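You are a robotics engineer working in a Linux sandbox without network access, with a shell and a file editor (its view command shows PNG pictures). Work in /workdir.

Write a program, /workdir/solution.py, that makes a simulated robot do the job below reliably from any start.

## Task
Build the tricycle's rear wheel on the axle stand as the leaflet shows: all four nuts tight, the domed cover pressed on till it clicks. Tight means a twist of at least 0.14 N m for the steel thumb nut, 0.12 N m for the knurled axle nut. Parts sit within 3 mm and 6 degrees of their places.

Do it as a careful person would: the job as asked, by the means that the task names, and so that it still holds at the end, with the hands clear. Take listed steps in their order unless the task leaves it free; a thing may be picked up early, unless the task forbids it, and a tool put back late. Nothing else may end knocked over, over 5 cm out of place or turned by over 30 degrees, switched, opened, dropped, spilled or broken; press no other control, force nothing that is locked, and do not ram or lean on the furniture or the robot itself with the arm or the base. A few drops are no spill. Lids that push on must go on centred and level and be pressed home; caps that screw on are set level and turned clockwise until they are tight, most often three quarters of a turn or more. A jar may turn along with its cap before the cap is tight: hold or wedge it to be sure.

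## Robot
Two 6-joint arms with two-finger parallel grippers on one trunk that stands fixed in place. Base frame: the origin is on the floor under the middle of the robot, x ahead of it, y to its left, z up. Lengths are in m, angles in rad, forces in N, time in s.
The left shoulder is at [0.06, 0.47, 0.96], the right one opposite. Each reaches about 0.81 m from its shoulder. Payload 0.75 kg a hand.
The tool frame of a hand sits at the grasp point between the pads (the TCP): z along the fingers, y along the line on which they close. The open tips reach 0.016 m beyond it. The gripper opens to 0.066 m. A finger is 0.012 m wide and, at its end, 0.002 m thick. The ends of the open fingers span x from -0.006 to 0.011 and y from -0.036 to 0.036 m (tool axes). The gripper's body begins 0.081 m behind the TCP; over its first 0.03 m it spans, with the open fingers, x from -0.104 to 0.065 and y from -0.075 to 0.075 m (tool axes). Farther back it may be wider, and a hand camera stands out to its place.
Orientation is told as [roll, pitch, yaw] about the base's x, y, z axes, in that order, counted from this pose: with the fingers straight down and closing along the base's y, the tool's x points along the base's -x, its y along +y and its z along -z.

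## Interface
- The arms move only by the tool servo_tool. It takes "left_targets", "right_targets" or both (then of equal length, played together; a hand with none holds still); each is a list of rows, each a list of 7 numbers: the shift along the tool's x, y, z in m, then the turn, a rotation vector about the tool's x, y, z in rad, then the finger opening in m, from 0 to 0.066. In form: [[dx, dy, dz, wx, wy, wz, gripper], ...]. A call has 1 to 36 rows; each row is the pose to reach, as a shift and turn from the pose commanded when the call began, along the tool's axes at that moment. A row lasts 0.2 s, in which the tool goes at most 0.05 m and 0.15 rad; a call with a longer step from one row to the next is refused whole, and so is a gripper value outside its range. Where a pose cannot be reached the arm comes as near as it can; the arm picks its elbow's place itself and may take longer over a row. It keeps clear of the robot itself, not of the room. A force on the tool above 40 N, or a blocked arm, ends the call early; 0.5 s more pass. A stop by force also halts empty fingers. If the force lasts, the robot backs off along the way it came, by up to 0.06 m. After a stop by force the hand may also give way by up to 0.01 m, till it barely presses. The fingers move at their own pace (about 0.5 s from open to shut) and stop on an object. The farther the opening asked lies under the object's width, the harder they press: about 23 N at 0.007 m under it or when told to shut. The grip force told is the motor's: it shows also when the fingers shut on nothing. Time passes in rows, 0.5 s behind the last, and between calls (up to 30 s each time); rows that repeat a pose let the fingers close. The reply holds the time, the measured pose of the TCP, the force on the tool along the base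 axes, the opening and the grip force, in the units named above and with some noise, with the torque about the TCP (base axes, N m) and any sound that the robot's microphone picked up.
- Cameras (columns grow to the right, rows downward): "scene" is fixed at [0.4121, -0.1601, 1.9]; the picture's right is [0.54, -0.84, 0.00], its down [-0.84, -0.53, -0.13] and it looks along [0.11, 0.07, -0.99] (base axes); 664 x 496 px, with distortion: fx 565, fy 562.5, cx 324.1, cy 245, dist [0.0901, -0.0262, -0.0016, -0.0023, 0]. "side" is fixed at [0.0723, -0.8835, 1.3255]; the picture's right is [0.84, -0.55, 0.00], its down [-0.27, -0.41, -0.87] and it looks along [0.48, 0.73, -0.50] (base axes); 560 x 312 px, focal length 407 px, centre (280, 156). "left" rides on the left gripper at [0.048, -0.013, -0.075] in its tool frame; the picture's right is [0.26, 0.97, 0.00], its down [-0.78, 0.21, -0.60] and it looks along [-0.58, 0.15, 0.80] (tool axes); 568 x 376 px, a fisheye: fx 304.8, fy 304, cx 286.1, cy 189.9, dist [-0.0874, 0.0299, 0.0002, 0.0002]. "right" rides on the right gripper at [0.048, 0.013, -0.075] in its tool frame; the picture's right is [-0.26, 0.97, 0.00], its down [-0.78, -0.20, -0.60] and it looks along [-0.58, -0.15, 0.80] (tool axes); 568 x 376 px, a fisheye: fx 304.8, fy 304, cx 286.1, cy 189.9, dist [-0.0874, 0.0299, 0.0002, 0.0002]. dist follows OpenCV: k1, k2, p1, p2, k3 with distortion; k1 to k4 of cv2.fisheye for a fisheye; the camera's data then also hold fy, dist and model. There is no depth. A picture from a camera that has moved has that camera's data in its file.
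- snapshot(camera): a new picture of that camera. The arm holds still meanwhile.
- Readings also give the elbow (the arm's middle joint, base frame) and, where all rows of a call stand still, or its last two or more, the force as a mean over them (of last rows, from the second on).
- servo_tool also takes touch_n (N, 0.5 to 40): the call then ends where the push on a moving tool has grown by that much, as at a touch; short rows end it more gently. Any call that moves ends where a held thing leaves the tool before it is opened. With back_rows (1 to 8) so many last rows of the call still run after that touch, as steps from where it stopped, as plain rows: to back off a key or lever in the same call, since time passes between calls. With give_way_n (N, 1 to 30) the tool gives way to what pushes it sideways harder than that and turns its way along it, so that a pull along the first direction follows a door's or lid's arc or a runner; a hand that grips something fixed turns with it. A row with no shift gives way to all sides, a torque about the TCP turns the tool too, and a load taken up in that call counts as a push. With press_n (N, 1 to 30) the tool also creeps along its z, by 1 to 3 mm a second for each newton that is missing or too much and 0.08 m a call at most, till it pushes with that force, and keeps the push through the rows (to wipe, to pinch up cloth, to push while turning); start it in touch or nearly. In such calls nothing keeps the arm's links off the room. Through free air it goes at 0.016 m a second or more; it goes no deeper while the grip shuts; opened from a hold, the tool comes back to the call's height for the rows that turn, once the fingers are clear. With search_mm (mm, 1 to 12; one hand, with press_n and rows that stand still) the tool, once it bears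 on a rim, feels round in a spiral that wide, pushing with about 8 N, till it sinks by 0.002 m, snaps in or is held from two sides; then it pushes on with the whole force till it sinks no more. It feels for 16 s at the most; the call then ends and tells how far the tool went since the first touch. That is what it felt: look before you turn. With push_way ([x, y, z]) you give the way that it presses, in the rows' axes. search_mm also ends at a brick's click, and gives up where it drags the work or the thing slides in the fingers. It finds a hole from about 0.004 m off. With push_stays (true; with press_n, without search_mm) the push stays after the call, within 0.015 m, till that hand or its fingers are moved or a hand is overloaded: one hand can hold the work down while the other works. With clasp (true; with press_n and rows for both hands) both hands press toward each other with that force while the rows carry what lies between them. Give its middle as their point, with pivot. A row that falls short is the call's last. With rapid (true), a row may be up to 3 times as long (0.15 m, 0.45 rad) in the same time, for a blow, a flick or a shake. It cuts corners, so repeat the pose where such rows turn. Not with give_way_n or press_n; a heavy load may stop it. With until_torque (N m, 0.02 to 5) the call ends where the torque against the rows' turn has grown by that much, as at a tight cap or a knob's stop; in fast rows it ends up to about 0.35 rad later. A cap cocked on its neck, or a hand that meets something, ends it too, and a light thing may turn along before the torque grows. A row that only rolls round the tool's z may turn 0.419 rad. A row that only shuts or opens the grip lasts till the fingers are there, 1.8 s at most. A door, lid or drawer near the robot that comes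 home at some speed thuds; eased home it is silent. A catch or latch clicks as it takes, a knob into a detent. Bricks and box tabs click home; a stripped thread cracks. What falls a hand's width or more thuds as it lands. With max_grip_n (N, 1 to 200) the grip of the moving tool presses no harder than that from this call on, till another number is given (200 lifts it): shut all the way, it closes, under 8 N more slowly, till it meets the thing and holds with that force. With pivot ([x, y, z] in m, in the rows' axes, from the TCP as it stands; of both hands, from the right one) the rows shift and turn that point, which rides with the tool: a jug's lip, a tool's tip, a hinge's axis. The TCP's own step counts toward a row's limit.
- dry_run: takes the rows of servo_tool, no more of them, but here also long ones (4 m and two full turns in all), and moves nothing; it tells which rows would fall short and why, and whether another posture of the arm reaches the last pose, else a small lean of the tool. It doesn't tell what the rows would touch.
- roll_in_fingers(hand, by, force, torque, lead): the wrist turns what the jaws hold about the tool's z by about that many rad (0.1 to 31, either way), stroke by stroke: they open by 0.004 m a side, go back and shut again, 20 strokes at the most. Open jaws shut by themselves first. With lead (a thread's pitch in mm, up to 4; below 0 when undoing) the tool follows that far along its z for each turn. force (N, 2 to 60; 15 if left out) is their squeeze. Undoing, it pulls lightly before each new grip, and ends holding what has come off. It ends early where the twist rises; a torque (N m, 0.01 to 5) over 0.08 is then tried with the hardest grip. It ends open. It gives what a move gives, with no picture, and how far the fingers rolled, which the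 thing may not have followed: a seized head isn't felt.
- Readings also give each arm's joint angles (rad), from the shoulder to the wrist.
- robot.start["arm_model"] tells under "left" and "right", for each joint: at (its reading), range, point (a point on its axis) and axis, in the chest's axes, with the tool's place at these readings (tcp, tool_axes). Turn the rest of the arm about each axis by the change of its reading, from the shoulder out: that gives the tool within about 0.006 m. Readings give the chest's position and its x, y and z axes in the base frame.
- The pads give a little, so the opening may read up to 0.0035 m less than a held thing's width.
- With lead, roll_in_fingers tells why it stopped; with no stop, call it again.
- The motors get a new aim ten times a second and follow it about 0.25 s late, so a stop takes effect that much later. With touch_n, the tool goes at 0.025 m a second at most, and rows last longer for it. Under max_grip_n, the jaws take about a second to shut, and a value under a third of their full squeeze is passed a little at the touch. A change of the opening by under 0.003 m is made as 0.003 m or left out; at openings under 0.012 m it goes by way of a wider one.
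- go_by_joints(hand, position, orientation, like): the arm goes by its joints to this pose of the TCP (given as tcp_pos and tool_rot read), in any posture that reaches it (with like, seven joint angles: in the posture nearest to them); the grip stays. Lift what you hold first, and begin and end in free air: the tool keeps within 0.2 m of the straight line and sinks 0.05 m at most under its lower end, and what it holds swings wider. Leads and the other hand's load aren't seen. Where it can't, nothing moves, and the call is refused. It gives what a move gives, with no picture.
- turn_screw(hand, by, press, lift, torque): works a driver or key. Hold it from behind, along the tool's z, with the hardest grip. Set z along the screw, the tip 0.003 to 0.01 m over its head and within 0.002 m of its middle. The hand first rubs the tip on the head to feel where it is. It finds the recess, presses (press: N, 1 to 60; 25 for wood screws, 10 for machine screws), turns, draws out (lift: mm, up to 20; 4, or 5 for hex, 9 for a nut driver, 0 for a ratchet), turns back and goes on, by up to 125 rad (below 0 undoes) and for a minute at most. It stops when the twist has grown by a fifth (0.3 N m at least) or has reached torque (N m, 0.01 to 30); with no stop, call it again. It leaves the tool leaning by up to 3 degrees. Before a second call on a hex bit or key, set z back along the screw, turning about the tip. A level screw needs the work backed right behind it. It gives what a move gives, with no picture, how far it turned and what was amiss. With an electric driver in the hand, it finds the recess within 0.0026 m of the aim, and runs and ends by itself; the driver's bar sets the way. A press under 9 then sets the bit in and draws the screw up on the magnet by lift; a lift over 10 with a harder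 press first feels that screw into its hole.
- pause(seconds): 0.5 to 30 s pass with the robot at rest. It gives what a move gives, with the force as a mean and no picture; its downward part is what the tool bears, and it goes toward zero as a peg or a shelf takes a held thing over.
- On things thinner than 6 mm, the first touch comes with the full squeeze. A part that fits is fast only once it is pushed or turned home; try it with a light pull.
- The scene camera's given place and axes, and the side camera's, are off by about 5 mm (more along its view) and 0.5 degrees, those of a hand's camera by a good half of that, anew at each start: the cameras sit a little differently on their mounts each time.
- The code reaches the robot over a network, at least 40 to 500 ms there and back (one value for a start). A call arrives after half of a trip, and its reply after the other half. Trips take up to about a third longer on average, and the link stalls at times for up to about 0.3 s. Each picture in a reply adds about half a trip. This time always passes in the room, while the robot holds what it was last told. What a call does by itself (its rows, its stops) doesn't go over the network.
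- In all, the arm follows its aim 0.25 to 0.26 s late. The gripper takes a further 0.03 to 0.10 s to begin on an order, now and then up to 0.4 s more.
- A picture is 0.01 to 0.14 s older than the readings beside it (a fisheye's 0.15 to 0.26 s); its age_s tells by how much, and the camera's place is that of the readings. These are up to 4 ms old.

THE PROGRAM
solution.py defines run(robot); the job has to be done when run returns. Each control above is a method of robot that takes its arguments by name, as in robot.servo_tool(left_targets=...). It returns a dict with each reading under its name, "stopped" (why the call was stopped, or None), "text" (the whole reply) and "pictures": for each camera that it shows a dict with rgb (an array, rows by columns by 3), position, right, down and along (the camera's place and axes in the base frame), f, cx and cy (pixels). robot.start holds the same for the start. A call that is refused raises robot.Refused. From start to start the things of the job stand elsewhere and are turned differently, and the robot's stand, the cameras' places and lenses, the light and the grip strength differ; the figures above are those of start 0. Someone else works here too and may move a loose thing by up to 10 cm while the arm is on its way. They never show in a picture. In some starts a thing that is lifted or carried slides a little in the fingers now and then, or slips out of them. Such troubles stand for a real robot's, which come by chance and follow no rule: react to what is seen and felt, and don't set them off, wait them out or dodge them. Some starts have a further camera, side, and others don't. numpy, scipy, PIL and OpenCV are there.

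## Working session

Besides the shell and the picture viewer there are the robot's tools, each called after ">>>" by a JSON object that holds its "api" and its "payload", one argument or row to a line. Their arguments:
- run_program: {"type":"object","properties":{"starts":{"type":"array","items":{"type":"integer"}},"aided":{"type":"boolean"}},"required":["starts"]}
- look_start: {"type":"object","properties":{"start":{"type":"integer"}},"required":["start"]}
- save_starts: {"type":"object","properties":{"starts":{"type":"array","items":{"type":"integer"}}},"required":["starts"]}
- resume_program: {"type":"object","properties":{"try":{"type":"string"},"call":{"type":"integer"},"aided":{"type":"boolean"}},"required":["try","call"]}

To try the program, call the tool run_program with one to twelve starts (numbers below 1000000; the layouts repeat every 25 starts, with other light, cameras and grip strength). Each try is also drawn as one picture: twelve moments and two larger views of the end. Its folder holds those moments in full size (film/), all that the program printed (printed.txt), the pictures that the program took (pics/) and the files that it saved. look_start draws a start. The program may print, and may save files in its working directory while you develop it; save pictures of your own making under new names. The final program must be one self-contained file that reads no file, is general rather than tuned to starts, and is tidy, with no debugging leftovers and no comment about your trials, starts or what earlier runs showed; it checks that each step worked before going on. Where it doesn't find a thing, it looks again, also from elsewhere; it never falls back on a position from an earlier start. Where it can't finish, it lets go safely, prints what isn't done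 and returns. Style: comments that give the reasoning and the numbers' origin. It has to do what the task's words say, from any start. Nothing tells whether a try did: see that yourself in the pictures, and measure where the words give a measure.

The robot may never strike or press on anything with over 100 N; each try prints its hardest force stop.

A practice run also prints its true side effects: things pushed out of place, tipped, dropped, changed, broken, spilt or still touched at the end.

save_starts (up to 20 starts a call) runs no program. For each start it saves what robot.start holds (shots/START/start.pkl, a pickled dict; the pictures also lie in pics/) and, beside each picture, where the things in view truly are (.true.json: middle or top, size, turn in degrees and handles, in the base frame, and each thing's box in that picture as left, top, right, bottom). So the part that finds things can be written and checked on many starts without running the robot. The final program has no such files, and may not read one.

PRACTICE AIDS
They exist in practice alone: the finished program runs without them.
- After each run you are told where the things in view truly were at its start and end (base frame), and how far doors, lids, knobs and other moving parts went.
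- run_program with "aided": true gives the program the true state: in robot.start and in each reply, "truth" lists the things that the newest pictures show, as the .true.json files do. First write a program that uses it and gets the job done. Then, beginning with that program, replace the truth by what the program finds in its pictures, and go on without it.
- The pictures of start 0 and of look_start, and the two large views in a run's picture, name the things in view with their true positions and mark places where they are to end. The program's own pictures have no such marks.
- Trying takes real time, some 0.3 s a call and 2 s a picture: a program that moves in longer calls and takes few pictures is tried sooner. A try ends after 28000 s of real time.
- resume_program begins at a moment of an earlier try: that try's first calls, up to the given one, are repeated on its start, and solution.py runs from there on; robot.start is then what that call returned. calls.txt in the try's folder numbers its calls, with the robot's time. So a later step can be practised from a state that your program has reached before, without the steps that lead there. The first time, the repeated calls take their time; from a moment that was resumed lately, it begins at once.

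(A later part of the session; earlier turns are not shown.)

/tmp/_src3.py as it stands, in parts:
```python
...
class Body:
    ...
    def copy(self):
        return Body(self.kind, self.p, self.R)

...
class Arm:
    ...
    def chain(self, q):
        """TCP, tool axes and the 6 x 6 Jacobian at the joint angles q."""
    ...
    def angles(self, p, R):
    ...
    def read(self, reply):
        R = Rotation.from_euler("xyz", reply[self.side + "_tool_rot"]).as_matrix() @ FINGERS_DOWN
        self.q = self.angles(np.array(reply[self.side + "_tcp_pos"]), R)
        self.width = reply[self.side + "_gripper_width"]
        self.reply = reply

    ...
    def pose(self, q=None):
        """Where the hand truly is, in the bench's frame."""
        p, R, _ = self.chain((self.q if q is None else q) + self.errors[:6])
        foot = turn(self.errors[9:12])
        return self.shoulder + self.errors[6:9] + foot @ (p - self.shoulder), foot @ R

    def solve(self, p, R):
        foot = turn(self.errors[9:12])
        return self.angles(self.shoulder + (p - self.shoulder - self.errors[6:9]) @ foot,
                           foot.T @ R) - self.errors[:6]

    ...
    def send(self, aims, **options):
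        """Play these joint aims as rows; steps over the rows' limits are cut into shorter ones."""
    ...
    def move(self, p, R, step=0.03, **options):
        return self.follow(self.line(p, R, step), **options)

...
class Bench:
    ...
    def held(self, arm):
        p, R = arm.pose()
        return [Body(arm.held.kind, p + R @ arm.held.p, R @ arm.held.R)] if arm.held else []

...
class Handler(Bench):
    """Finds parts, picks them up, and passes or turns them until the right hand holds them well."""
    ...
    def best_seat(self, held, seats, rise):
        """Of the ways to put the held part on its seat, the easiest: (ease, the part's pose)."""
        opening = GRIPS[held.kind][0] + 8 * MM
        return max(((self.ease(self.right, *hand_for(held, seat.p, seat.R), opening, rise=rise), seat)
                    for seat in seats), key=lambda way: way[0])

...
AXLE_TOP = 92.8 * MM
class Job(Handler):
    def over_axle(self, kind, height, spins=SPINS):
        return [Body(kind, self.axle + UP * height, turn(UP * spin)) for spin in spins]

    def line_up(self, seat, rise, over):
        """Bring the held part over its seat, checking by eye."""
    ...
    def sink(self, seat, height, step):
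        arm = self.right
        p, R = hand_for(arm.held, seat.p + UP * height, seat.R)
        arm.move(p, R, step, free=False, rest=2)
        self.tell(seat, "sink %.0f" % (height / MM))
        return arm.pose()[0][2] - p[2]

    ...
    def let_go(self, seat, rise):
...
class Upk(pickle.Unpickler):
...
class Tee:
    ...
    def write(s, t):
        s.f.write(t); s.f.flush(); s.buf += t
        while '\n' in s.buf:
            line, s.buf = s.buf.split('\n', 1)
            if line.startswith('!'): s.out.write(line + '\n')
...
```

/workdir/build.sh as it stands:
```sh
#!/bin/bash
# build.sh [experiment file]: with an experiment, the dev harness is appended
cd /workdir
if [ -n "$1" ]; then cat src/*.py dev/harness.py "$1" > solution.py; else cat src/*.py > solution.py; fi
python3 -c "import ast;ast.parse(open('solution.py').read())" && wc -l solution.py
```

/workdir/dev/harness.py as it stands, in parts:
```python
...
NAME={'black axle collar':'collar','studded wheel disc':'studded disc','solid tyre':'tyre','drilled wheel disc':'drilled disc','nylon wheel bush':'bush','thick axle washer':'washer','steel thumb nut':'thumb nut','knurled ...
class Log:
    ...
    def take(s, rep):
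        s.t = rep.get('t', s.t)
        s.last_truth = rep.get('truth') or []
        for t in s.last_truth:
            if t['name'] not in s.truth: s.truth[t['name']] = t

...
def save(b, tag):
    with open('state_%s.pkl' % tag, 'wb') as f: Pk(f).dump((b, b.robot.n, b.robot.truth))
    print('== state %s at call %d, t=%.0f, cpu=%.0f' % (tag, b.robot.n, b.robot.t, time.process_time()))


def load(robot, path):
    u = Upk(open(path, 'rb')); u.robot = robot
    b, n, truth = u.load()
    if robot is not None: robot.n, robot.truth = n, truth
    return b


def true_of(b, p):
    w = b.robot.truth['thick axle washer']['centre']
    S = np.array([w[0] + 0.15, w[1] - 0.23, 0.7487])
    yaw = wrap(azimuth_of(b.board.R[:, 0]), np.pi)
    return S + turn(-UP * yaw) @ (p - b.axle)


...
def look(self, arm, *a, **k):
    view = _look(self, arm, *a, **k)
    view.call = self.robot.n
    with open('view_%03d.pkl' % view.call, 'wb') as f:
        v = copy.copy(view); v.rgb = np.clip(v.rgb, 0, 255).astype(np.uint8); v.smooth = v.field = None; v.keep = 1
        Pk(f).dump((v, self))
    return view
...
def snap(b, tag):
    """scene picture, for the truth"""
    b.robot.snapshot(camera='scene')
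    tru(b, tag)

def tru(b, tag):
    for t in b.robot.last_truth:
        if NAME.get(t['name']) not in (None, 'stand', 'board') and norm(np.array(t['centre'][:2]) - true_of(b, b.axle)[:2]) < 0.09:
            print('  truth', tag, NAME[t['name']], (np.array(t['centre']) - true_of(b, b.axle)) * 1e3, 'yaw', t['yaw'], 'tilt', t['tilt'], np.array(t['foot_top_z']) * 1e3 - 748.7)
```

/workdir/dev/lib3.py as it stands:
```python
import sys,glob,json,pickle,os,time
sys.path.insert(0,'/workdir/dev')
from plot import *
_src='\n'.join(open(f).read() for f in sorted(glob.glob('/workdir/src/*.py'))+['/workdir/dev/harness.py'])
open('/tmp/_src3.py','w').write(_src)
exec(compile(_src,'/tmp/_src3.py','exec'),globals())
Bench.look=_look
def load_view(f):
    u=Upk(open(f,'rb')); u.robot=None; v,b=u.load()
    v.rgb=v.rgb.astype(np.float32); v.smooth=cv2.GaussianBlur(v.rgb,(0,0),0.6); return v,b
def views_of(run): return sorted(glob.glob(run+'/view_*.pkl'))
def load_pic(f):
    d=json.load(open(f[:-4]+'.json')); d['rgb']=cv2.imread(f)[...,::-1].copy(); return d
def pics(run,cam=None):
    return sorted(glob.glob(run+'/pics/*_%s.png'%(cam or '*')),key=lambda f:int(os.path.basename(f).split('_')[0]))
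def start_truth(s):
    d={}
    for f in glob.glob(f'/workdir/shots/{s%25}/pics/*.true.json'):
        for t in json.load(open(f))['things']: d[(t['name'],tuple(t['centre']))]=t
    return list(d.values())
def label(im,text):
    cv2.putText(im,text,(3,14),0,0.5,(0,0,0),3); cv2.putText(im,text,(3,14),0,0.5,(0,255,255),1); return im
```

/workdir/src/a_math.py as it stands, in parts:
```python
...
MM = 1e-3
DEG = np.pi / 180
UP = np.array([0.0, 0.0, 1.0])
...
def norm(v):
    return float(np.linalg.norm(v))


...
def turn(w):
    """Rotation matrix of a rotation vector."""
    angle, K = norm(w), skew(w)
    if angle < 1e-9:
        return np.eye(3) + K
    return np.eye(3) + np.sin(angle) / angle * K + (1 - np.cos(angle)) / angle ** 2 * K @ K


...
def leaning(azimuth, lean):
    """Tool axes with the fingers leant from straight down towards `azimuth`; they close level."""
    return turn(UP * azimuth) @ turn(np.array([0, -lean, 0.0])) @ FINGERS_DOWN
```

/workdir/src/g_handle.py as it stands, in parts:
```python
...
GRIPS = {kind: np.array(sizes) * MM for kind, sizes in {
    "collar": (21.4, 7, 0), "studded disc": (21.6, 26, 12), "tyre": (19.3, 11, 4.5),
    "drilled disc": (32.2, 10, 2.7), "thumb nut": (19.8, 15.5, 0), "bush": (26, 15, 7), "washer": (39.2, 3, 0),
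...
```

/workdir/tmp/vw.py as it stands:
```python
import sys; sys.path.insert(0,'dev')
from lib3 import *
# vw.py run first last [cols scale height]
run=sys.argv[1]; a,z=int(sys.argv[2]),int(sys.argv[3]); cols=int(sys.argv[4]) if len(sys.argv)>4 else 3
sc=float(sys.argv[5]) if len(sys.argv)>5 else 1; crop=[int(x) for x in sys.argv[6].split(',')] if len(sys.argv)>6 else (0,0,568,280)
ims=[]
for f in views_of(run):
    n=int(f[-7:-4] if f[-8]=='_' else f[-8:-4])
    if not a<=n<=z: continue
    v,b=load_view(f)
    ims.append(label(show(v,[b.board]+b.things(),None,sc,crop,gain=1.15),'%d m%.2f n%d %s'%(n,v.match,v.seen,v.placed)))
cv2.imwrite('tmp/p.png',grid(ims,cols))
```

View /workdir/tmp/p.png

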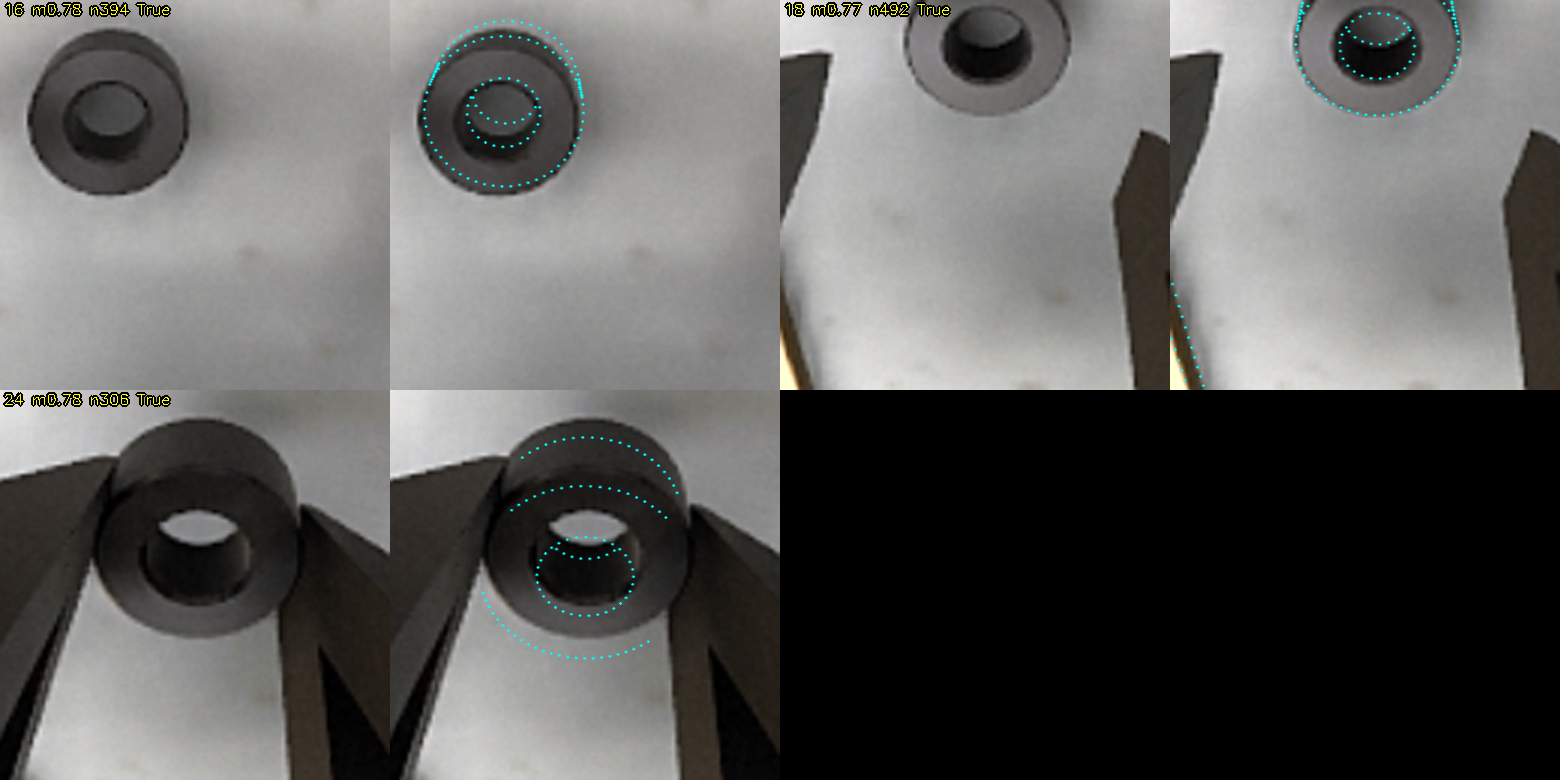

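```bash
cd /workdir; cat >> dev/harness.py <<'EOF'

_check_hold = Handler.check_hold
def check_hold(b, arm, view, *a, **k):
    kind = arm.held.kind
    r = _check_hold(b, arm, view, *a, **k)
    if arm.held and getattr(b.robot, 'last_truth', None):
        h = b.held(arm)[0]; e = true_of(b, h.middle)
        for t in b.robot.last_truth:
            if NAME.get(t['name']) == kind and (kind != 'thumb nut' or norm(e - t['centre']) < 0.015):
                print('    est-truth', (e - t['centre']) * 1e3, 'tilt %.1f/%s' % (h.tilt / DEG, t['tilt']))
    return r
Handler.check_hold = check_hold
EOF
cat > exp/e5.py <<'EOF'

def go(robot):
    b = load(robot, '/workdir/runs/014_start0/state_sd_done.pkl')
    arm = b.right
    seats = b.over_axle('tyre', 36.9 * MM)
    rise = 11 * MM
    over = AXLE_TOP - 36.9 * MM + 14 * MM
    b.take('tyre', seats, over)
    save(b, 'tyre_held')
    seat = b.best_seat(arm.held, seats, over)[1]
    b.line_up(seat, rise, over)
    for h in [6 * MM, 2 * MM]:
        lag = b.sink(seat, h, 0.004)
    b.check_hold(arm, b.look(arm)); tru(b, 'held')
    b.let_go(seat, 0.07)
    b.look(arm)
    snap(b, 'end')
    save(b, 'tyre_done')
EOF
./build.sh exp/e5.py; cat > last.sh <<'EOF'
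#!/bin/bash
cd /workdir; ls -d runs/* | tail -1
EOF
chmod +x last.sh
```

```text
1656 solution.py
```

>>> {"api": "resume_program", "payload": {
  "try": "014_start0",
  "call": 135,
  "aided": true
}}

```text
start 0: the program ran to its end; ended at 338 s after 45 calls; force stops 0; side effects: none; picture: runs/016_start0/film.png
truly, at the start (base frame, m): black axle collar middle [0.509, 0.331, 0.746], turned 153.0 degrees; studded wheel disc middle [0.706, -0.311, 0.765], turned 179.0 degrees; solid tyre middle [0.671, 0.221, 0.76], turned -178.0 degrees; drilled wheel disc middle [0.532, -0.495, 0.756], turned -87.0 degrees; nylon wheel bush middle [0.531, 0.243, 0.758], turned -22.0 degrees; thick axle washer middle [0.49, 0.13, 0.759], turned -90.0 degrees; steel thumb nut middle [0.476, -0.13, 0.759], turned -173.0 degrees; steel thumb nut middle [0.473, -0.091, 0.759], turned -1.0 degrees; steel thumb nut middle [0.536, -0.304, 0.759], turned 66.0 degrees; knurled axle nut middle [0.479, 0.049, 0.755], turned 79.0 degrees; domed axle cover middle [0.452, -0.031, 0.759], turned 21.0 degrees
truly, at the end (base frame, m): studded wheel disc middle [0.64, -0.099, 0.801], turned 134.0 degrees; solid tyre middle [0.5, -0.168, 0.777], turned -159.0 degrees; drilled wheel disc middle [0.532, -0.495, 0.756], turned -87.0 degrees; nylon wheel bush middle [0.531, 0.243, 0.758], turned -22.0 degrees; thick axle washer middle [0.49, 0.13, 0.759], turned -90.0 degrees; steel thumb nut middle [0.476, -0.13, 0.759], turned -173.0 degrees; steel thumb nut middle [0.473, -0.091, 0.759], turned -1.0 degrees; steel thumb nut middle [0.536, -0.304, 0.759], turned 66.0 degrees; knurled axle nut middle [0.479, 0.049, 0.755], turned 79.0 degrees; domed axle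 cover middle [0.452, -0.031, 0.759], turned 21.0 degrees; axle stand middle [0.64, -0.099, 0.795], turned -90.0 degrees; wheel board middle [0.6, -0.1, 0.752], turned -90.0 degrees; wheel leaflet middle [0.926, -0.171, 0.873], turned -93.0 degrees
```

```bash
cd /workdir; d=$(./last.sh); echo $d; cat $d/out.txt; python3 tmp/vw.py $d 0 999 3 0.92 0,0,568,330
```

```text
runs/016_start0
pick tyre moved [ 0.  -0.1 -0.1] match 0.87 tilt 0.1
  at [-0.1  0.2  0.1] [-0.1 -0.   0. ]
  width 19.2 of 19.3 23.0 [-0.2 -0.1  0.3]
  hold: match 0.80/0.76 n 97 shift [ 0.1  0.7 -0. ] turn [-0.1  0.   0.1] width 19.2
    est-truth [ 0.6  0.7 -0.7] tilt 1.2/1
  hold: match 0.76/0.71 n 96 shift [ 0.1 -0.  -0.1] turn [-0.1 -0.2  0.1] width 19.2
    est-truth [-1.3 -0.2 -0.8] tilt 1.0/1
  hold: match 0.76/0.72 n 97 shift [-0. -0.  0.] turn [ 0. -0.  0.] width 19.2
    est-truth [-1.2 -0.4 -0.5] tilt 0.7/0
pick tyre moved [ 1.4 -0.7  0.1] match 0.86 tilt 0.5
  at [ 0.5 -1.6  0.2] [-0.3 -0.2 -0.2]
  width 18.0 of 19.3 22.5 [-1.3  1.6  0.3]
  hold: match 0.77/0.67 n 107 shift [-0.3 -0.7 -0.8] turn [ 0.4  0.6 -0.2] width 18.0
    est-truth [ 0.5 -0.2 -1.4] tilt 0.8/1
== state tyre_held at call 164, t=296, cpu=2
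  hold: match 0.65/0.56 n 104 shift [-1.2 -0.   0.6] turn [0.3 0.5 0.2] width 18.0
    est-truth [-0.7 -0.7 -0.5] tilt 1.2/1
  [168] lined [-40.3 144.8  46. ] tilt [ 2.1  1.  -1. ] F [0.3 0.5 1. ] T [-26.5  -6.4   5. ] w 18.0
  hold: match 0.67/0.57 n 104 shift [-0.2  0.   0. ] turn [0. 0. 0.] width 18.0
    est-truth [-0.9 -0.4 -0.9] tilt 2.4/2
  [171] lined [-38.1 143.4  38.9] tilt [ 1.3  0.6 -0.9] F [ 0.9 -4.   0.2] T [-14.2   5.7  -3. ] w 17.8
  [173] sink 6 [-38.5 145.6  35.1] tilt [ 1.3  0.7 -0.7] F [-1.   3.8 -0.3] T [-19.   -3.5  -3. ] w 17.8
  [175] sink 2 [-38.1 146.8  26.9] tilt [ 1.6  0.6 -0.4] F [-0.9  2.6  0.1] T [-23.    2.4  -5. ] w 17.8
  hold: match 0.65/0.56 n 108 shift [-0.4 -0.  -0.2] turn [0.2 0.1 0.1] width 17.8
    est-truth [-0.4  0.6  0.2] tilt 1.7/2
  truth held studded disc [ 1.   1.  52.3] yaw 134.0 tilt 0 [36.3 68.3]
  truth end studded disc [ 0.   1.  52.3] yaw 134.0 tilt 3 [32.3 73.3]
== state tyre_done at call 180, t=336, cpu=3
end: calls 180 t=336 cpu=3
```

```bash
cd /workdir; python3 - <<'EOF'
s=open('src/g_handle.py').read()
s=s.replace('"tyre": (19.3, 11, 4.5)','"tyre": (19.3, 14, 8)')
open('src/g_handle.py','w').write(s)
EOF
cat > exp/e5.py <<'EOF'

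def go(robot):
    b = load(robot, '/workdir/runs/014_start0/state_sd_done.pkl')
    arm = b.right
    seats = b.over_axle('tyre', 42.5 * MM)
    rise = 6 * MM
    over = AXLE_TOP - 42.5 * MM + 14 * MM
    b.take('tyre', seats, over)
    save(b, 'tyre_held')
    ease, seat = b.best_seat(arm.held, seats, over)
    print('ease', ease); assert ease > 0
    b.line_up(seat, rise, over)
    for h in [0 * MM, -2 * MM]:
        lag = b.sink(seat, h, 0.004)
    b.check_hold(arm, b.look(arm)); tru(b, 'held')
    b.let_go(seat, 0.07)
    seat.p[2] -= 5.6 * MM
    b.look(arm)
    snap(b, 'end')
    save(b, 'tyre_done')
EOF
./build.sh exp/e5.py
```

```text
1658 solution.py
```

>>> {"api": "resume_program", "payload": {
  "try": "014_start0",
  "call": 135,
  "aided": true
}}

```text
start 0: the program ran to its end; ended at 312 s after 42 calls; force stops 0; side effects: none; picture: runs/017_start0/film.png
truly, at the start (base frame, m): black axle collar middle [0.509, 0.331, 0.746], turned 153.0 degrees; studded wheel disc middle [0.706, -0.311, 0.765], turned 179.0 degrees; solid tyre middle [0.671, 0.221, 0.76], turned -178.0 degrees; drilled wheel disc middle [0.532, -0.495, 0.756], turned -87.0 degrees; nylon wheel bush middle [0.531, 0.243, 0.758], turned -22.0 degrees; thick axle washer middle [0.49, 0.13, 0.759], turned -90.0 degrees; steel thumb nut middle [0.476, -0.13, 0.759], turned -173.0 degrees; steel thumb nut middle [0.473, -0.091, 0.759], turned -1.0 degrees; steel thumb nut middle [0.536, -0.304, 0.759], turned 66.0 degrees; knurled axle nut middle [0.479, 0.049, 0.755], turned 79.0 degrees; domed axle cover middle [0.452, -0.031, 0.759], turned 21.0 degrees
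truly, at the end (base frame, m): studded wheel disc middle [0.64, -0.099, 0.801], turned 131.0 degrees; solid tyre middle [0.64, -0.1, 0.799], turned 109.0 degrees; drilled wheel disc middle [0.532, -0.495, 0.756], turned -87.0 degrees; nylon wheel bush middle [0.531, 0.243, 0.758], turned -22.0 degrees; thick axle washer middle [0.49, 0.13, 0.759], turned -90.0 degrees; steel thumb nut middle [0.476, -0.13, 0.759], turned -173.0 degrees; steel thumb nut middle [0.473, -0.091, 0.759], turned -1.0 degrees; steel thumb nut middle [0.536, -0.304, 0.759], turned 66.0 degrees; knurled axle nut middle [0.479, 0.049, 0.755], turned 79.0 degrees; domed axle cover middle [0.452, -0.031, 0.759], turned 21.0 degrees; axle stand middle [0.64, -0.099, 0.795], turned -90.0 degrees; wheel board middle [0.6, -0.1, 0.752], turned -90.0 degrees; wheel leaflet middle [0.926, -0.171, 0.873], turned -93.0 degrees
```

```bash
cd /workdir; d=$(./last.sh); echo $d; cat $d/out.txt; python3 tmp/vw.py $d 150 999 3 0.92 0,0,568,330
```

```text
runs/017_start0
pick tyre moved [ 0.1 -0.1 -0.1] match 0.87 tilt 0.1
  at [-0.4 -0.2 -0.2] [-0.1 -0.2  0.3]
  width 19.2 of 19.3 23.2 [ 0.1 -0.2 -0. ]
  hold: match 0.84/0.81 n 102 shift [ 0.4  0.  -0.7] turn [-0.3 -0.6  0.8] width 19.2
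    est-truth [-0.5  0.1 -0.2] tilt 1.0/1
  hold: match 0.79/0.74 n 107 shift [ 0.7  0.  -0.7] turn [-0.2 -0.6  0.3] width 19.2
    est-truth [-1.6 -0.3  0.3] tilt 0.9/1
  hold: match 0.78/0.74 n 106 shift [ 0.1  0.1 -0. ] turn [0.1 0.  0.1] width 19.2
    est-truth [-0.7 -0.3  0.2] tilt 0.6/0
pick tyre moved [ 0.8 -0.5 -1.9] match 0.84 tilt 0.5
  at [-0.   0.5 -1.7] [ 0.2 -0.1  0.1]
  width 18.0 of 19.3 22.9 [0.5 0.7 0.3]
  hold: match 0.64/0.41 n 157 shift [-1.6 -0.2 -2.9] turn [ 0.5  1.  -0.6] width 18.0
    est-truth [-0.7 -1.4 -0.3] tilt 1.7/2
== state tyre_held at call 163, t=294, cpu=2
ease 0.7655434901056147
  hold: match 0.83/0.79 n 157 shift [ 0.6 -0.3  0. ] turn [-0.4  0.4 -0.4] width 17.8
    est-truth [-0.4 -0.6 -0.3] tilt 1.2/1
  [167] lined [-0.9 -0.6 12.5] tilt [-0.2  0.4 -0.1] F [ 1.2 -0.  -0.6] T [-20.2   6.6   2. ] w 17.8
  hold: match 0.83/0.79 n 156 shift [ 0.2 -0.1 -0. ] turn [-0.4 -0.1 -0.7] width 17.8
    est-truth [-0.4 -0.6 -1.2] tilt 0.4/0
  [170] lined [-2.5 -0.7  3.2] tilt [0.3 0.4 0.2] F [9.5 4.1 0.1] T [-6.9 -5.  -8. ] w 17.8
  [171] sink 0 [-0.9 -1.1  1.3] tilt [-0.  0. -0.] F [-5.  -2.7  0. ] T [-20.4  11.4   1. ] w 17.8
  [172] sink -2 [-0.8 -0.7 -0.8] tilt [-0.  -0.1  0.1] F [-5.5 -2.6  0.1] T [-18.7   3.1   1. ] w 17.8
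  hold: match 0.63/0.56 n 154 shift [-0.1  0.   0.2] turn [ 0.1 -0.2  0.1] width 17.8
    est-truth [ 0.5 -0.8 -0.7] tilt 0.3/0
  truth held studded disc [ 0.   1.  52.3] yaw 131.0 tilt 0 [36.3 68.3]
  truth held tyre [-1.   0.  53.3] yaw 109.0 tilt 0 [42.3 65.3]
  truth end studded disc [ 0.   1.  52.3] yaw 131.0 tilt 0 [36.3 68.3]
  truth end tyre [ 0.   0.  50.3] yaw 109.0 tilt 0 [39.3 61.3]
== state tyre_done at call 177, t=311, cpu=3
end: calls 177 t=311 cpu=3
```

View /workdir/tmp/p.png

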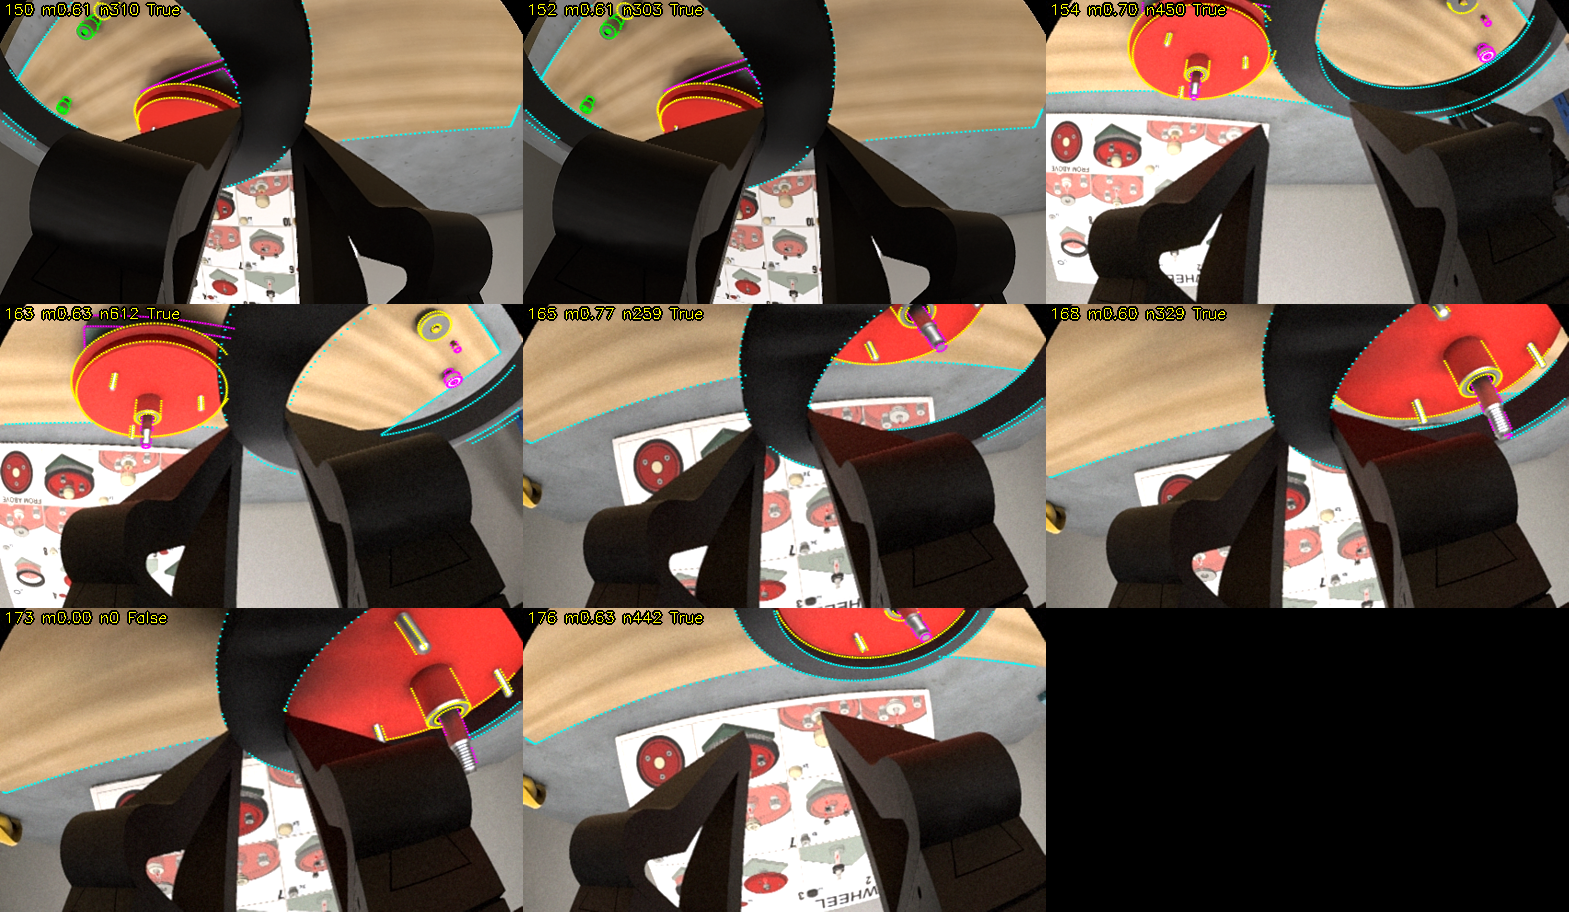

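```bash
cd /workdir; cat > tmp/j1.py <<'EOF'
import sys; sys.path.insert(0,'dev')
from lib3 import *
# j1.py run state first last : aim and reading per call (mrad, relative)
run=sys.argv[1]; b=load(None,sys.argv[2]); a,z=int(sys.argv[3]),int(sys.argv[4])
arm=b.right; n0=pickle.load(open(run+'/log.pkl','rb'))
u=Upk(open(sys.argv[2],'rb')); u.robot=None; _,n,_=u.load()
aim=arm.aim.copy(); q=arm.q.copy(); print('extra',arm.extra_lead*1e3)
for e in n0:
    if e['n']<=n: continue
    rows=e['kw'].get('right_targets')
    if rows:
        p0,R0,_=arm.chain(aim); r=np.array(rows[-1]); new=arm.angles(p0+R0@r[:3],R0@turn(r[3:6]))
        arm.read(e['rep'])
        if a<=e['n']<=z: print(e['n'],len(rows),'daim',(new-aim)*1e3,'dq',(arm.q-q)*1e3,'aim-q',(new-arm.q)*1e3)
        aim=new; q=arm.q.copy()
EOF
python3 tmp/j1.py runs/017_start0 runs/017_start0/state_tyre_held.pkl 164 175; python3 tmp/j1.py runs/011_start0 runs/011_start0/state_collar_held.pkl 52 77
```

```text
extra [[ -4.3  -4.9   1.6 -12.1  -6.3  -2.5]
 [ -2.1  -1.   -0.1  -9.2  -6.1   5.1]]
164 9 daim [-213.2  201.8 -302.1 -199.2  122.9  369.2] dq [-214.7  209.2 -308.9 -187.1  128.6  351. ] aim-q [ -6.1 -10.1   2.9 -19.5 -13.1  17.6]
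166 9 daim [  15.1   53.6   76.8  -67.1 -124.2   87.7] dq [   5.2   49.6   63.5  -55.9 -114.4   79.7] aim-q [  3.8  -6.1  16.2 -30.7 -23.   25.6]
167 2 daim [ 0.4 -3.7  4.  -4.3 -3.8  4.4] dq [  0.7   0.7   1.7 -11.1  -1.   11.8] aim-q [  3.6 -10.5  18.5 -23.9 -25.7  18.2]
169 2 daim [  3.1   8.1   8.1 -18.8  -6.8  31.9] dq [  6.8   9.2  -0.6 -26.   -3.   38.2] aim-q [ -0.1 -11.6  27.2 -16.7 -29.6  11.9]
170 2 daim [-11.4 -24.7   6.9  13.5  -3.6 -18.9] dq [ -6.6  -2.7  23.3  14.8 -25.3 -11.5] aim-q [ -4.9 -33.6  10.8 -18.   -7.8   4.5]
171 3 daim [  9.2  34.2 -18.1 -22.8 -12.9  30.1] dq [  1.9   5.   -1.4 -21.1  -4.7  20. ] aim-q [  2.4  -4.5  -6.  -19.6 -16.   14.6]
172 3 daim [ 0.1  3.3  0.6 -1.3 -3.7  2.6] dq [ 0.3  3.6  1.5 -3.5 -6.9  2.7] aim-q [  2.2  -4.7  -6.8 -17.4 -12.8  14.5]
174 1 daim [-0.  0. -0.  0.  0. -0.] dq [ 0.2  1.3 -9.   8.4 -0.2 -0.4] aim-q [  2.   -6.    2.2 -25.8 -12.6  14.8]
175 9 daim [   0.2 -125.7  -49.8   76.6  149.8 -102.5] dq [   1.1 -100.1  -45.3   64.9  142.8  -88.2] aim-q [  1.1 -31.7  -2.2 -14.1  -5.6   0.5]
extra [[ -6.6 -18.   17.5   1.4 -13.5  -8.2]
 [ -0.4 -12.6  11.8   1.3 -10.8  -9.6]]
52 15 daim [-223.5 -163.7   82.  -276.1   75.9  354.7] dq [-217.7 -198.    88.8 -267.8   82.6  349.6] aim-q [ -5.7  -4.4   5.9 -14.9 -18.3   8.4]
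54 2 daim [ 17.5  10.2 -11.1 -16.5 -12.5   5.2] dq [  7.3   7.8  -4.1 -15.1 -13.7   6.1] aim-q [  4.5  -1.9  -1.1 -16.3 -17.    7.6]
55 2 daim [-13.1   2.5  -4.8  -3.7   0.2   3.5] dq [ -1.8   6.4 -10.8   1.5  -0.5  -0.4] aim-q [ -6.9  -5.9   4.9 -21.5 -16.3  11.5]
57 2 daim [ 8.3  3.1  7.7  0.6 -6.9 -6.3] dq [ -1.   -0.2   1.4 -18.7  -7.5  10.6] aim-q [  2.5  -2.6  11.2  -2.1 -15.7  -5.4]
58 2 daim [ 2.1  2.1  1.4  8.3  8.2 -6.4] dq [ 0.1  1.2  4.  15.8  1.5 -8.6] aim-q [ 4.5 -1.8  8.5 -9.6 -9.1 -3.2]
60 2 daim [  2.    3.8  -2.5  -4.6 -12.4   5.5] dq [  0.8   1.3  -0.6   4.5 -10.5  -3.5] aim-q [  5.7   0.7   6.7 -18.8 -11.    5.8]
61 2 daim [ 0.3  2.2  4.8 -2.7  8.4  1.6] dq [-0.3  3.1  5.4  5.4  2.5 -5.5] aim-q [  6.3  -0.1   6.  -26.9  -5.1  12.8]
62 2 daim [  0.3   4.1  -3.9  -2.3 -12.7   0.9] dq [  3.4   7.3  -1.7 -15.5  -3.8  13.3] aim-q [  3.2  -3.4   3.9 -13.6 -14.    0.4]
63 2 daim [-12.5   4.4   5.5  10.7  -6.3  -9.1] dq [ -1.7   3.1   2.2  11.9  -8.3 -14.8] aim-q [ -7.7  -2.1   7.3 -14.9 -12.1   6.1]
64 2 daim [-0.1  4.5  1.9 -6.4 -6.3  4.3] dq [  0.4   0.4   9.   -3.3 -17.2   6.1] aim-q [ -8.2   2.    0.1 -18.   -1.1   4.3]
66 3 daim [-0.2  6.4 -1.8  2.5 -0.3 -6.4] dq [-0.2  3.2  3.2 -5.3 -0.8 -4.5] aim-q [ -8.2   5.1  -4.9 -10.2  -0.7   2.4]
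67 3 daim [ -0.    6.2   2.1  11.7 -14.8  -6.9] dq [ -1.5  12.2   0.1  10.6 -10.8  -6.3] aim-q [-6.7 -0.9 -2.8 -9.1 -4.7  1.9]
68 2 daim [-0.2  6.3  1.9  3.  -1.3 -0.5] dq [-0.1  4.3  0.  10.4 -4.5 -1.5] aim-q [ -6.8   1.2  -0.9 -16.5  -1.6   2.8]
69 3 daim [ -0.2   9.7   2.4  -3.9 -19.1  -8.2] dq [-0.2 12.5 -3.  -4.  -4.4 -1.3] aim-q [ -6.8  -1.6   4.5 -16.4 -16.3  -4. ]
71 6 daim [  3.9  13.5   0.2  14.8 -14.4  -7.2] dq [ -0.2   5.6   4.6   7.4 -16.8  -6.3] aim-q [ -2.8   6.3   0.1  -8.9 -13.9  -4.9]
72 8 daim [ -1.9  17.4   1.9   8.5 -18.5  -9.4] dq [ -1.3  27.3  -4.1  19.  -14.1 -19. ] aim-q [ -3.4  -3.6   6.1 -19.4 -18.4   4.7]
73 6 daim [  5.2  18.1   3.9   0.4 -17.8  -9.9] dq [  1.5  16.4   2.5  -6.5 -23.3  -3. ] aim-q [  0.3  -2.    7.5 -12.6 -12.8  -2.2]
74 7 daim [ -6.   18.8  -3.   18.1 -17.  -10.3] dq [ -0.3  20.3  -3.7  17.4 -12.8 -17. ] aim-q [ -5.4  -3.5   8.2 -11.9 -17.    4.5]
75 3 daim [-1.6  9.7  0.5  4.3 -8.2  1.1] dq [-1.6  7.9  0.  14.8 -5.7 -5.9] aim-q [ -5.4  -1.7   8.6 -22.4 -19.5  11.5]
76 2 daim [ 7.6  5.9 -0.3 -5.  -4.8 -2.9] dq [  1.4   0.9  -0.1 -18.8  -5.8  13.5] aim-q [  0.8   3.2   8.4  -8.5 -18.5  -4.9]
77 3 daim [-5.6  4.  -0.2 10.6 -3.2 -8.9] dq [-0.3  0.8 -0.3  7.  -1.6 -5.2] aim-q [ -4.5   6.4   8.5  -4.9 -20.1  -8.6]
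```

```bash
cd /workdir; cat > exp/e6.py <<'EOF'

def go(robot):
    b = load(robot, '/workdir/runs/017_start0/state_tyre_done.pkl')
    arm = b.right
    R = leaning(0.6, 0.72); p = b.axle + UP * 0.13
    arm.move(p, R, rest=0)
    def pr(tag): print(tag, 't %.1f' % robot.t, 'q', (arm.q - q0) * 1e3, 'aim-q', (arm.aim - arm.q) * 1e3, 'p', (arm.pose()[0] - p) * 1e3)
    q0 = arm.solve(p, R); pr('moved')
    for i in range(4): arm.read(robot.pause(seconds=0.5)); pr('pause')
    for i in range(4): arm.send([arm.aim]); pr('same ')
    for j, d in ((4, 3), (4, -3), (3, 4), (1, 4), (1, -6), (2, 4), (2, -5)):
        for i in range(6):
            a = arm.aim.copy(); a[j] += d * 1e-3
            arm.send([a]); pr('j%d%+d' % (j, d))
EOF
./build.sh exp/e6.py
```

```text
1652 solution.py
```

>>> {"api": "resume_program", "payload": {
  "try": "017_start0",
  "call": 177,
  "aided": true
}}

```text
start 0: the program ran to its end; ended at 361 s after 51 calls; force stops 0; side effects: none; picture: runs/018_start0/film.png
truly, at the start (base frame, m): black axle collar middle [0.509, 0.331, 0.746], turned 153.0 degrees; studded wheel disc middle [0.706, -0.311, 0.765], turned 179.0 degrees; solid tyre middle [0.671, 0.221, 0.76], turned -178.0 degrees; drilled wheel disc middle [0.532, -0.495, 0.756], turned -87.0 degrees; nylon wheel bush middle [0.531, 0.243, 0.758], turned -22.0 degrees; thick axle washer middle [0.49, 0.13, 0.759], turned -90.0 degrees; steel thumb nut middle [0.476, -0.13, 0.759], turned -173.0 degrees; steel thumb nut middle [0.473, -0.091, 0.759], turned -1.0 degrees; steel thumb nut middle [0.536, -0.304, 0.759], turned 66.0 degrees; knurled axle nut middle [0.479, 0.049, 0.755], turned 79.0 degrees; domed axle cover middle [0.452, -0.031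, 0.759], turned 21.0 degrees
truly, at the end (base frame, m): studded wheel disc middle [0.64, -0.099, 0.801], turned 131.0 degrees; solid tyre middle [0.64, -0.1, 0.799], turned 109.0 degrees; drilled wheel disc middle [0.532, -0.495, 0.756], turned -87.0 degrees; nylon wheel bush middle [0.531, 0.243, 0.758], turned -22.0 degrees; thick axle washer middle [0.49, 0.13, 0.759], turned -90.0 degrees; steel thumb nut middle [0.476, -0.13, 0.759], turned -173.0 degrees; steel thumb nut middle [0.473, -0.091, 0.759], turned -1.0 degrees; steel thumb nut middle [0.536, -0.304, 0.759], turned 66.0 degrees; knurled axle nut middle [0.479, 0.049, 0.755], turned 79.0 degrees; domed axle cover middle [0.452, -0.031, 0.759], turned 21.0 degrees; axle stand middle [0.64, -0.099, 0.795], turned -90.0 degrees; wheel board middle [0.6, -0.1, 0.752], turned -90.0 degrees; wheel leaflet middle [0.926, -0.171, 0.873], turned -93.0 degrees
```

```bash
cd /workdir; d=$(./last.sh); echo $d; cat $d/out.txt | sed 's/  */ /g'
```

```text
runs/018_start0
moved t 313.8 q [ -3.6 -9.8 3.7 -0.3 -11.5 1.2] aim-q [ 5.1 -1.2 -4.7 -11.7 -5.2 -1.5] p [ 2.8 -1.3 6.7]
pause t 315.0 q [ -2.7 -8.3 0.9 -1.4 -10.2 2.8] aim-q [ 4.1 -2.7 -1.9 -10.6 -6.5 -3.1] p [ 2.8 -0.7 6.7]
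pause t 316.2 q [-2.5 -8. 0.4 -1.6 -9.9 3.1] aim-q [ 4. -2.9 -1.4 -10.4 -6.8 -3.3] p [ 2.8 -0.6 6.7]
pause t 317.4 q [ -2.4 -9. 3.1 -0.3 -13.7 1.4] aim-q [ 3.9 -2. -4.1 -11.8 -3. -1.7] p [ 2.7 -0.4 6.7]
pause t 318.6 q [ -2.3 -8.6 2.7 -0.4 -13.7 1.7] aim-q [ 3.7 -2.4 -3.8 -11.6 -3. -1.9] p [ 2.7 -0.3 6.6]
same t 319.5 q [ -2.1 -8.4 2.3 -0.6 -13.5 2. ] aim-q [ 3.6 -2.6 -3.3 -11.4 -3.2 -2.2] p [ 2.7 -0.2 6.6]
same t 320.5 q [ -2.3 -8.9 2.5 -0.5 -13.3 1.7] aim-q [ 3.7 -2.1 -3.5 -11.6 -3.5 -1.9] p [ 2.7 -0.3 6.8]
same t 321.4 q [ -2.1 -8.5 2.2 -0.6 -13.3 2. ] aim-q [ 3.6 -2.5 -3.2 -11.4 -3.5 -2.2] p [ 2.7 -0.2 6.7]
same t 322.3 q [ -2.2 -8.2 1.7 0.7 -13. 0.1] aim-q [ 3.7 -2.7 -2.7 -12.7 -3.7 -0.3] p [ 2.7 -0.1 6.7]
j4+3 t 323.2 q [ -2. -8.3 2.1 0.4 -13.4 0.5] aim-q [ 3.4 -2.7 -3.1 -12.4 -0.3 -0.7] p [ 2.6 -0. 6.6]
j4+3 t 324.1 q [ -1.8 -8. 1.6 0.2 -13.2 0.8] aim-q [ 3.3 -3. -2.6 -12.2 2.4 -1. ] p [2.6 0.1 6.6]
j4+3 t 325.1 q [ -2.2 -6.9 -0.2 7.6 -10.2 -5.8] aim-q [ 3.7 -4.1 -0.8 -19.6 2.5 5.5] p [2.2 0.5 6.2]
j4+3 t 326.0 q [-2. -3.9 -8.2 3.8 6.7 -3. ] aim-q [ 3.4 -7. 7.2 -15.8 -11.4 2.8] p [ 1.5 -0.2 5.3]
j4+3 t 326.9 q [-2. -3.8 -8.1 3.8 6.5 -3. ] aim-q [ 3.4 -7.2 7.1 -15.8 -8.2 2.8] p [ 1.5 -0.2 5.2]
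j4+3 t 327.8 q [ -1.7 -2.9 -10.6 0.3 9.9 -1.6] aim-q [ 3.2 -8. 9.6 -12.3 -8.6 1.3] p [ 1.6 -0.4 5.2]
j4-3 t 328.7 q [-1.9 -3.6 -8.8 0.4 9.7 -1.9] aim-q [ 3.4 -7.4 7.8 -12.5 -11.4 1.7] p [ 1.4 -0.7 4.9]
j4-3 t 329.6 q [ -1.4 -2.3 -10.7 -5.3 9.2 3.3] aim-q [ 2.8 -8.7 9.7 -6.7 -13.9 -3.5] p [ 1.9 -0.7 4.9]
j4-3 t 330.5 q [-1.3 -3.1 -8.2 -5.2 5.5 3.4] aim-q [ 2.7 -7.9 7.2 -6.8 -13.2 -3.6] p [ 1.9 -0.6 4.9]
j4-3 t 331.4 q [-1.1 -2.9 -8.7 -5.4 5.7 3.6] aim-q [ 2.6 -8.1 7.7 -6.6 -16.5 -3.9] p [ 1.9 -0.5 4.9]
j4-3 t 332.3 q [ -1.4 -2.2 -10.4 -1.3 -5.2 -0.8] aim-q [ 2.8 -8.8 9.4 -10.8 -8.5 0.5] p [3.4 0.8 6.6]
j4-3 t 333.2 q [-1. -2.5 -9.1 -1.7 -6.1 -0.2] aim-q [ 2.5 -8.5 8.1 -10.4 -10.6 -0.1] p [3.2 0.9 6.4]
j3+4 t 334.2 q [-0.7 -2.5 -8.7 1.2 -8.4 -0.6] aim-q [ 2.1 -8.5 7.7 -9.2 -8.3 0.4] p [3.1 1.5 6.5]
j3+4 t 335.1 q [-1. -2.1 -9.4 3.9 -7.9 -2.4] aim-q [ 2.4 -8.8 8.4 -7.9 -8.8 2.2] p [3.1 1.6 6.5]
j3+4 t 336.1 q [ -0.7 -1.5 -12.9 6. -0.9 -2.6] aim-q [ 2.2 -9.5 11.9 -6. -15.9 2.4] p [2.6 1.8 6.6]
j3+4 t 337.0 q [ -0.7 -2.4 -12.4 11.5 -6.1 -3.2] aim-q [ 2.2 -8.6 11.4 -7.5 -10.6 3. ] p [2.9 2.7 7.8]
j3+4 t 337.9 q [ -0.5 -2. -13. 15.3 -4.6 -3.3] aim-q [ 2. -9. 12. -7.3 -12.1 3. ] p [2.5 3.1 7.6]
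j3+4 t 338.8 q [ -0.6 -2.8 -10.1 19.7 -7.3 -1.7] aim-q [ 2. -8.2 9. -7.7 -9.4 1.4] p [2.1 3.4 7.3]
j1+4 t 339.8 q [ -0.3 -2.4 -11.1 19.3 -6.7 -1.1] aim-q [ 1.7 -4.5 10.1 -7.3 -10.1 0.9] p [2.1 3.6 7.4]
j1+4 t 340.8 q [ -0.2 -1.4 -9.4 22.7 -12.2 -0.2] aim-q [ 1.7 -1.5 8.3 -10.8 -4.5 -0. ] p [2.2 4. 6.7]
j1+4 t 341.7 q [ -0.6 4.5 -11.3 28.1 -6.9 -2.2] aim-q [ 2. -3.5 10.3 -16.1 -9.8 2. ] p [1.3 4. 2.7]
j1+4 t 342.6 q [ 0.2 7.2 -11.1 33.2 -4.6 -9. ] aim-q [ 1.3 -2.2 10.1 -21.2 -12.1 8.8] p [0.2 4.6 0.5]
j1+4 t 343.5 q [-0.1 8.1 -9. 33.7 -7.6 -9.8] aim-q [ 1.6 1. 8. -21.8 -9.1 9.5] p [ 0.2 4.4 -0.6]
j1+4 t 344.4 q [ -0.2 15.4 -6.4 35.9 -3.4 -12.1] aim-q [ 1.6 -2.4 5.4 -23.9 -13.3 11.8] p [-1.5 3.7 -7.3]
j1-6 t 345.5 q [ -0.6 16.2 -8. 38.4 -0.4 -16. ] aim-q [ 2.1 -9.1 7. -26.4 -16.3 15.8] p [-1.6 3.6 -7.5]
j1-6 t 346.4 q [ 0.2 15.1 -5.5 33.3 -6.1 -10.4] aim-q [ 1.2 -14. 4.4 -21.4 -10.6 10.2] p [-1.3 3.8 -7.1]
j1-6 t 347.6 q [ -0.5 15.4 -6.7 38.1 -0. -15.7] aim-q [ 1.9 -20.4 5.6 -26.1 -16.7 15.5] p [-1.9 3.5 -7.6]
j1-6 t 348.5 q [ 0.3 15.1 -6.5 32.9 -3.2 -10. ] aim-q [ 1.1 -26.1 5.4 -20.9 -13.6 9.8] p [-1.5 3.7 -7.1]
j1-6 t 349.4 q [ 0.2 10.3 -2.2 34.4 -11.6 -11.1] aim-q [ 1.3 -27.3 1.2 -22.4 -5.1 10.9] p [-0.9 4. -4.5]
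j1-6 t 350.3 q [ 0.5 8.3 -2.4 32.2 -2.5 -10. ] aim-q [ 1. -31.3 1.4 -20.2 -14.3 9.7] p [-1.9 3.5 -4.2]
j2+4 t 351.2 q [ -0.1 3.6 -1.5 35.5 -5.5 -12.9] aim-q [ 1.6 -26.5 4.5 -23.5 -11.3 12.7] p [-1.3 3.7 -0.9]
j2+4 t 352.1 q [ 0.9 3.8 2. 29.9 -10.4 -6.8] aim-q [ 0.5 -26.8 5. -17.9 -6.3 6.6] p [-1.4 3.7 -1.9]
j2+4 t 353.0 q [ 0.3 2.2 6.9 35.2 -10.5 -12.5] aim-q [ 1.2 -25.1 4.1 -23.2 -6.3 12.3] p [-2.3 3.3 -2.8]
j2+4 t 353.9 q [ 0.3 2.5 10.1 33.8 -11.1 -10.7] aim-q [ 1.2 -25.4 4.9 -21.8 -5.7 10.5] p [-2.8 2.9 -4.3]
j2+4 t 354.8 q [ -0.3 2. 15.8 35.3 -12.2 -13.5] aim-q [ 1.7 -25. 3.2 -23.4 -4.5 13.2] p [-3.6 2.1 -6.2]
j2+4 t 355.8 q [ 0.4 -0.3 23.8 32. -15.1 -11.1] aim-q [ 1.1 -22.7 -0.8 -20. -1.7 10.9] p [-4.7 1.5 -7.6]
j2-5 t 356.6 q [ 0.1 0.5 19.2 33. -5.2 -12.2] aim-q [ 1.4 -23.4 -1.3 -21. -11.5 12. ] p [-5.1 1.2 -7.5]
j2-5 t 357.6 q [ 0.3 0.7 16.4 30.6 -9.8 -11.4] aim-q [ 1.1 -23.6 -3.5 -18.6 -6.9 11.1] p [-3.9 1.8 -5.9]
j2-5 t 358.5 q [ 0.9 0.6 0.6 28.7 -0. -10.4] aim-q [ 0.5 -23.6 7.3 -16.7 -16.7 10.1] p [-2.2 3.2 -0.5]
j2-5 t 359.4 q [ 0.1 1.5 -7.7 16.6 2.1 4.6] aim-q [ 1.3 -24.4 10.7 -4.6 -18.8 -4.8] p [0.1 2.3 2.1]
j2-5 t 360.3 q [ 0.7 0.5 -9.1 13.1 2.2 6.5] aim-q [ 0.8 -23.5 7. -1.1 -18.9 -6.7] p [0.4 2.5 3.2]
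j2-5 t 361.3 q [ 0.6 -0.2 -7.7 20.4 -8. 5.9] aim-q [ 0.8 -22.7 0.7 -8.4 -8.7 -6.1] p [1.1 3.8 4.6]
end: calls 228 t=361 cpu=0
```

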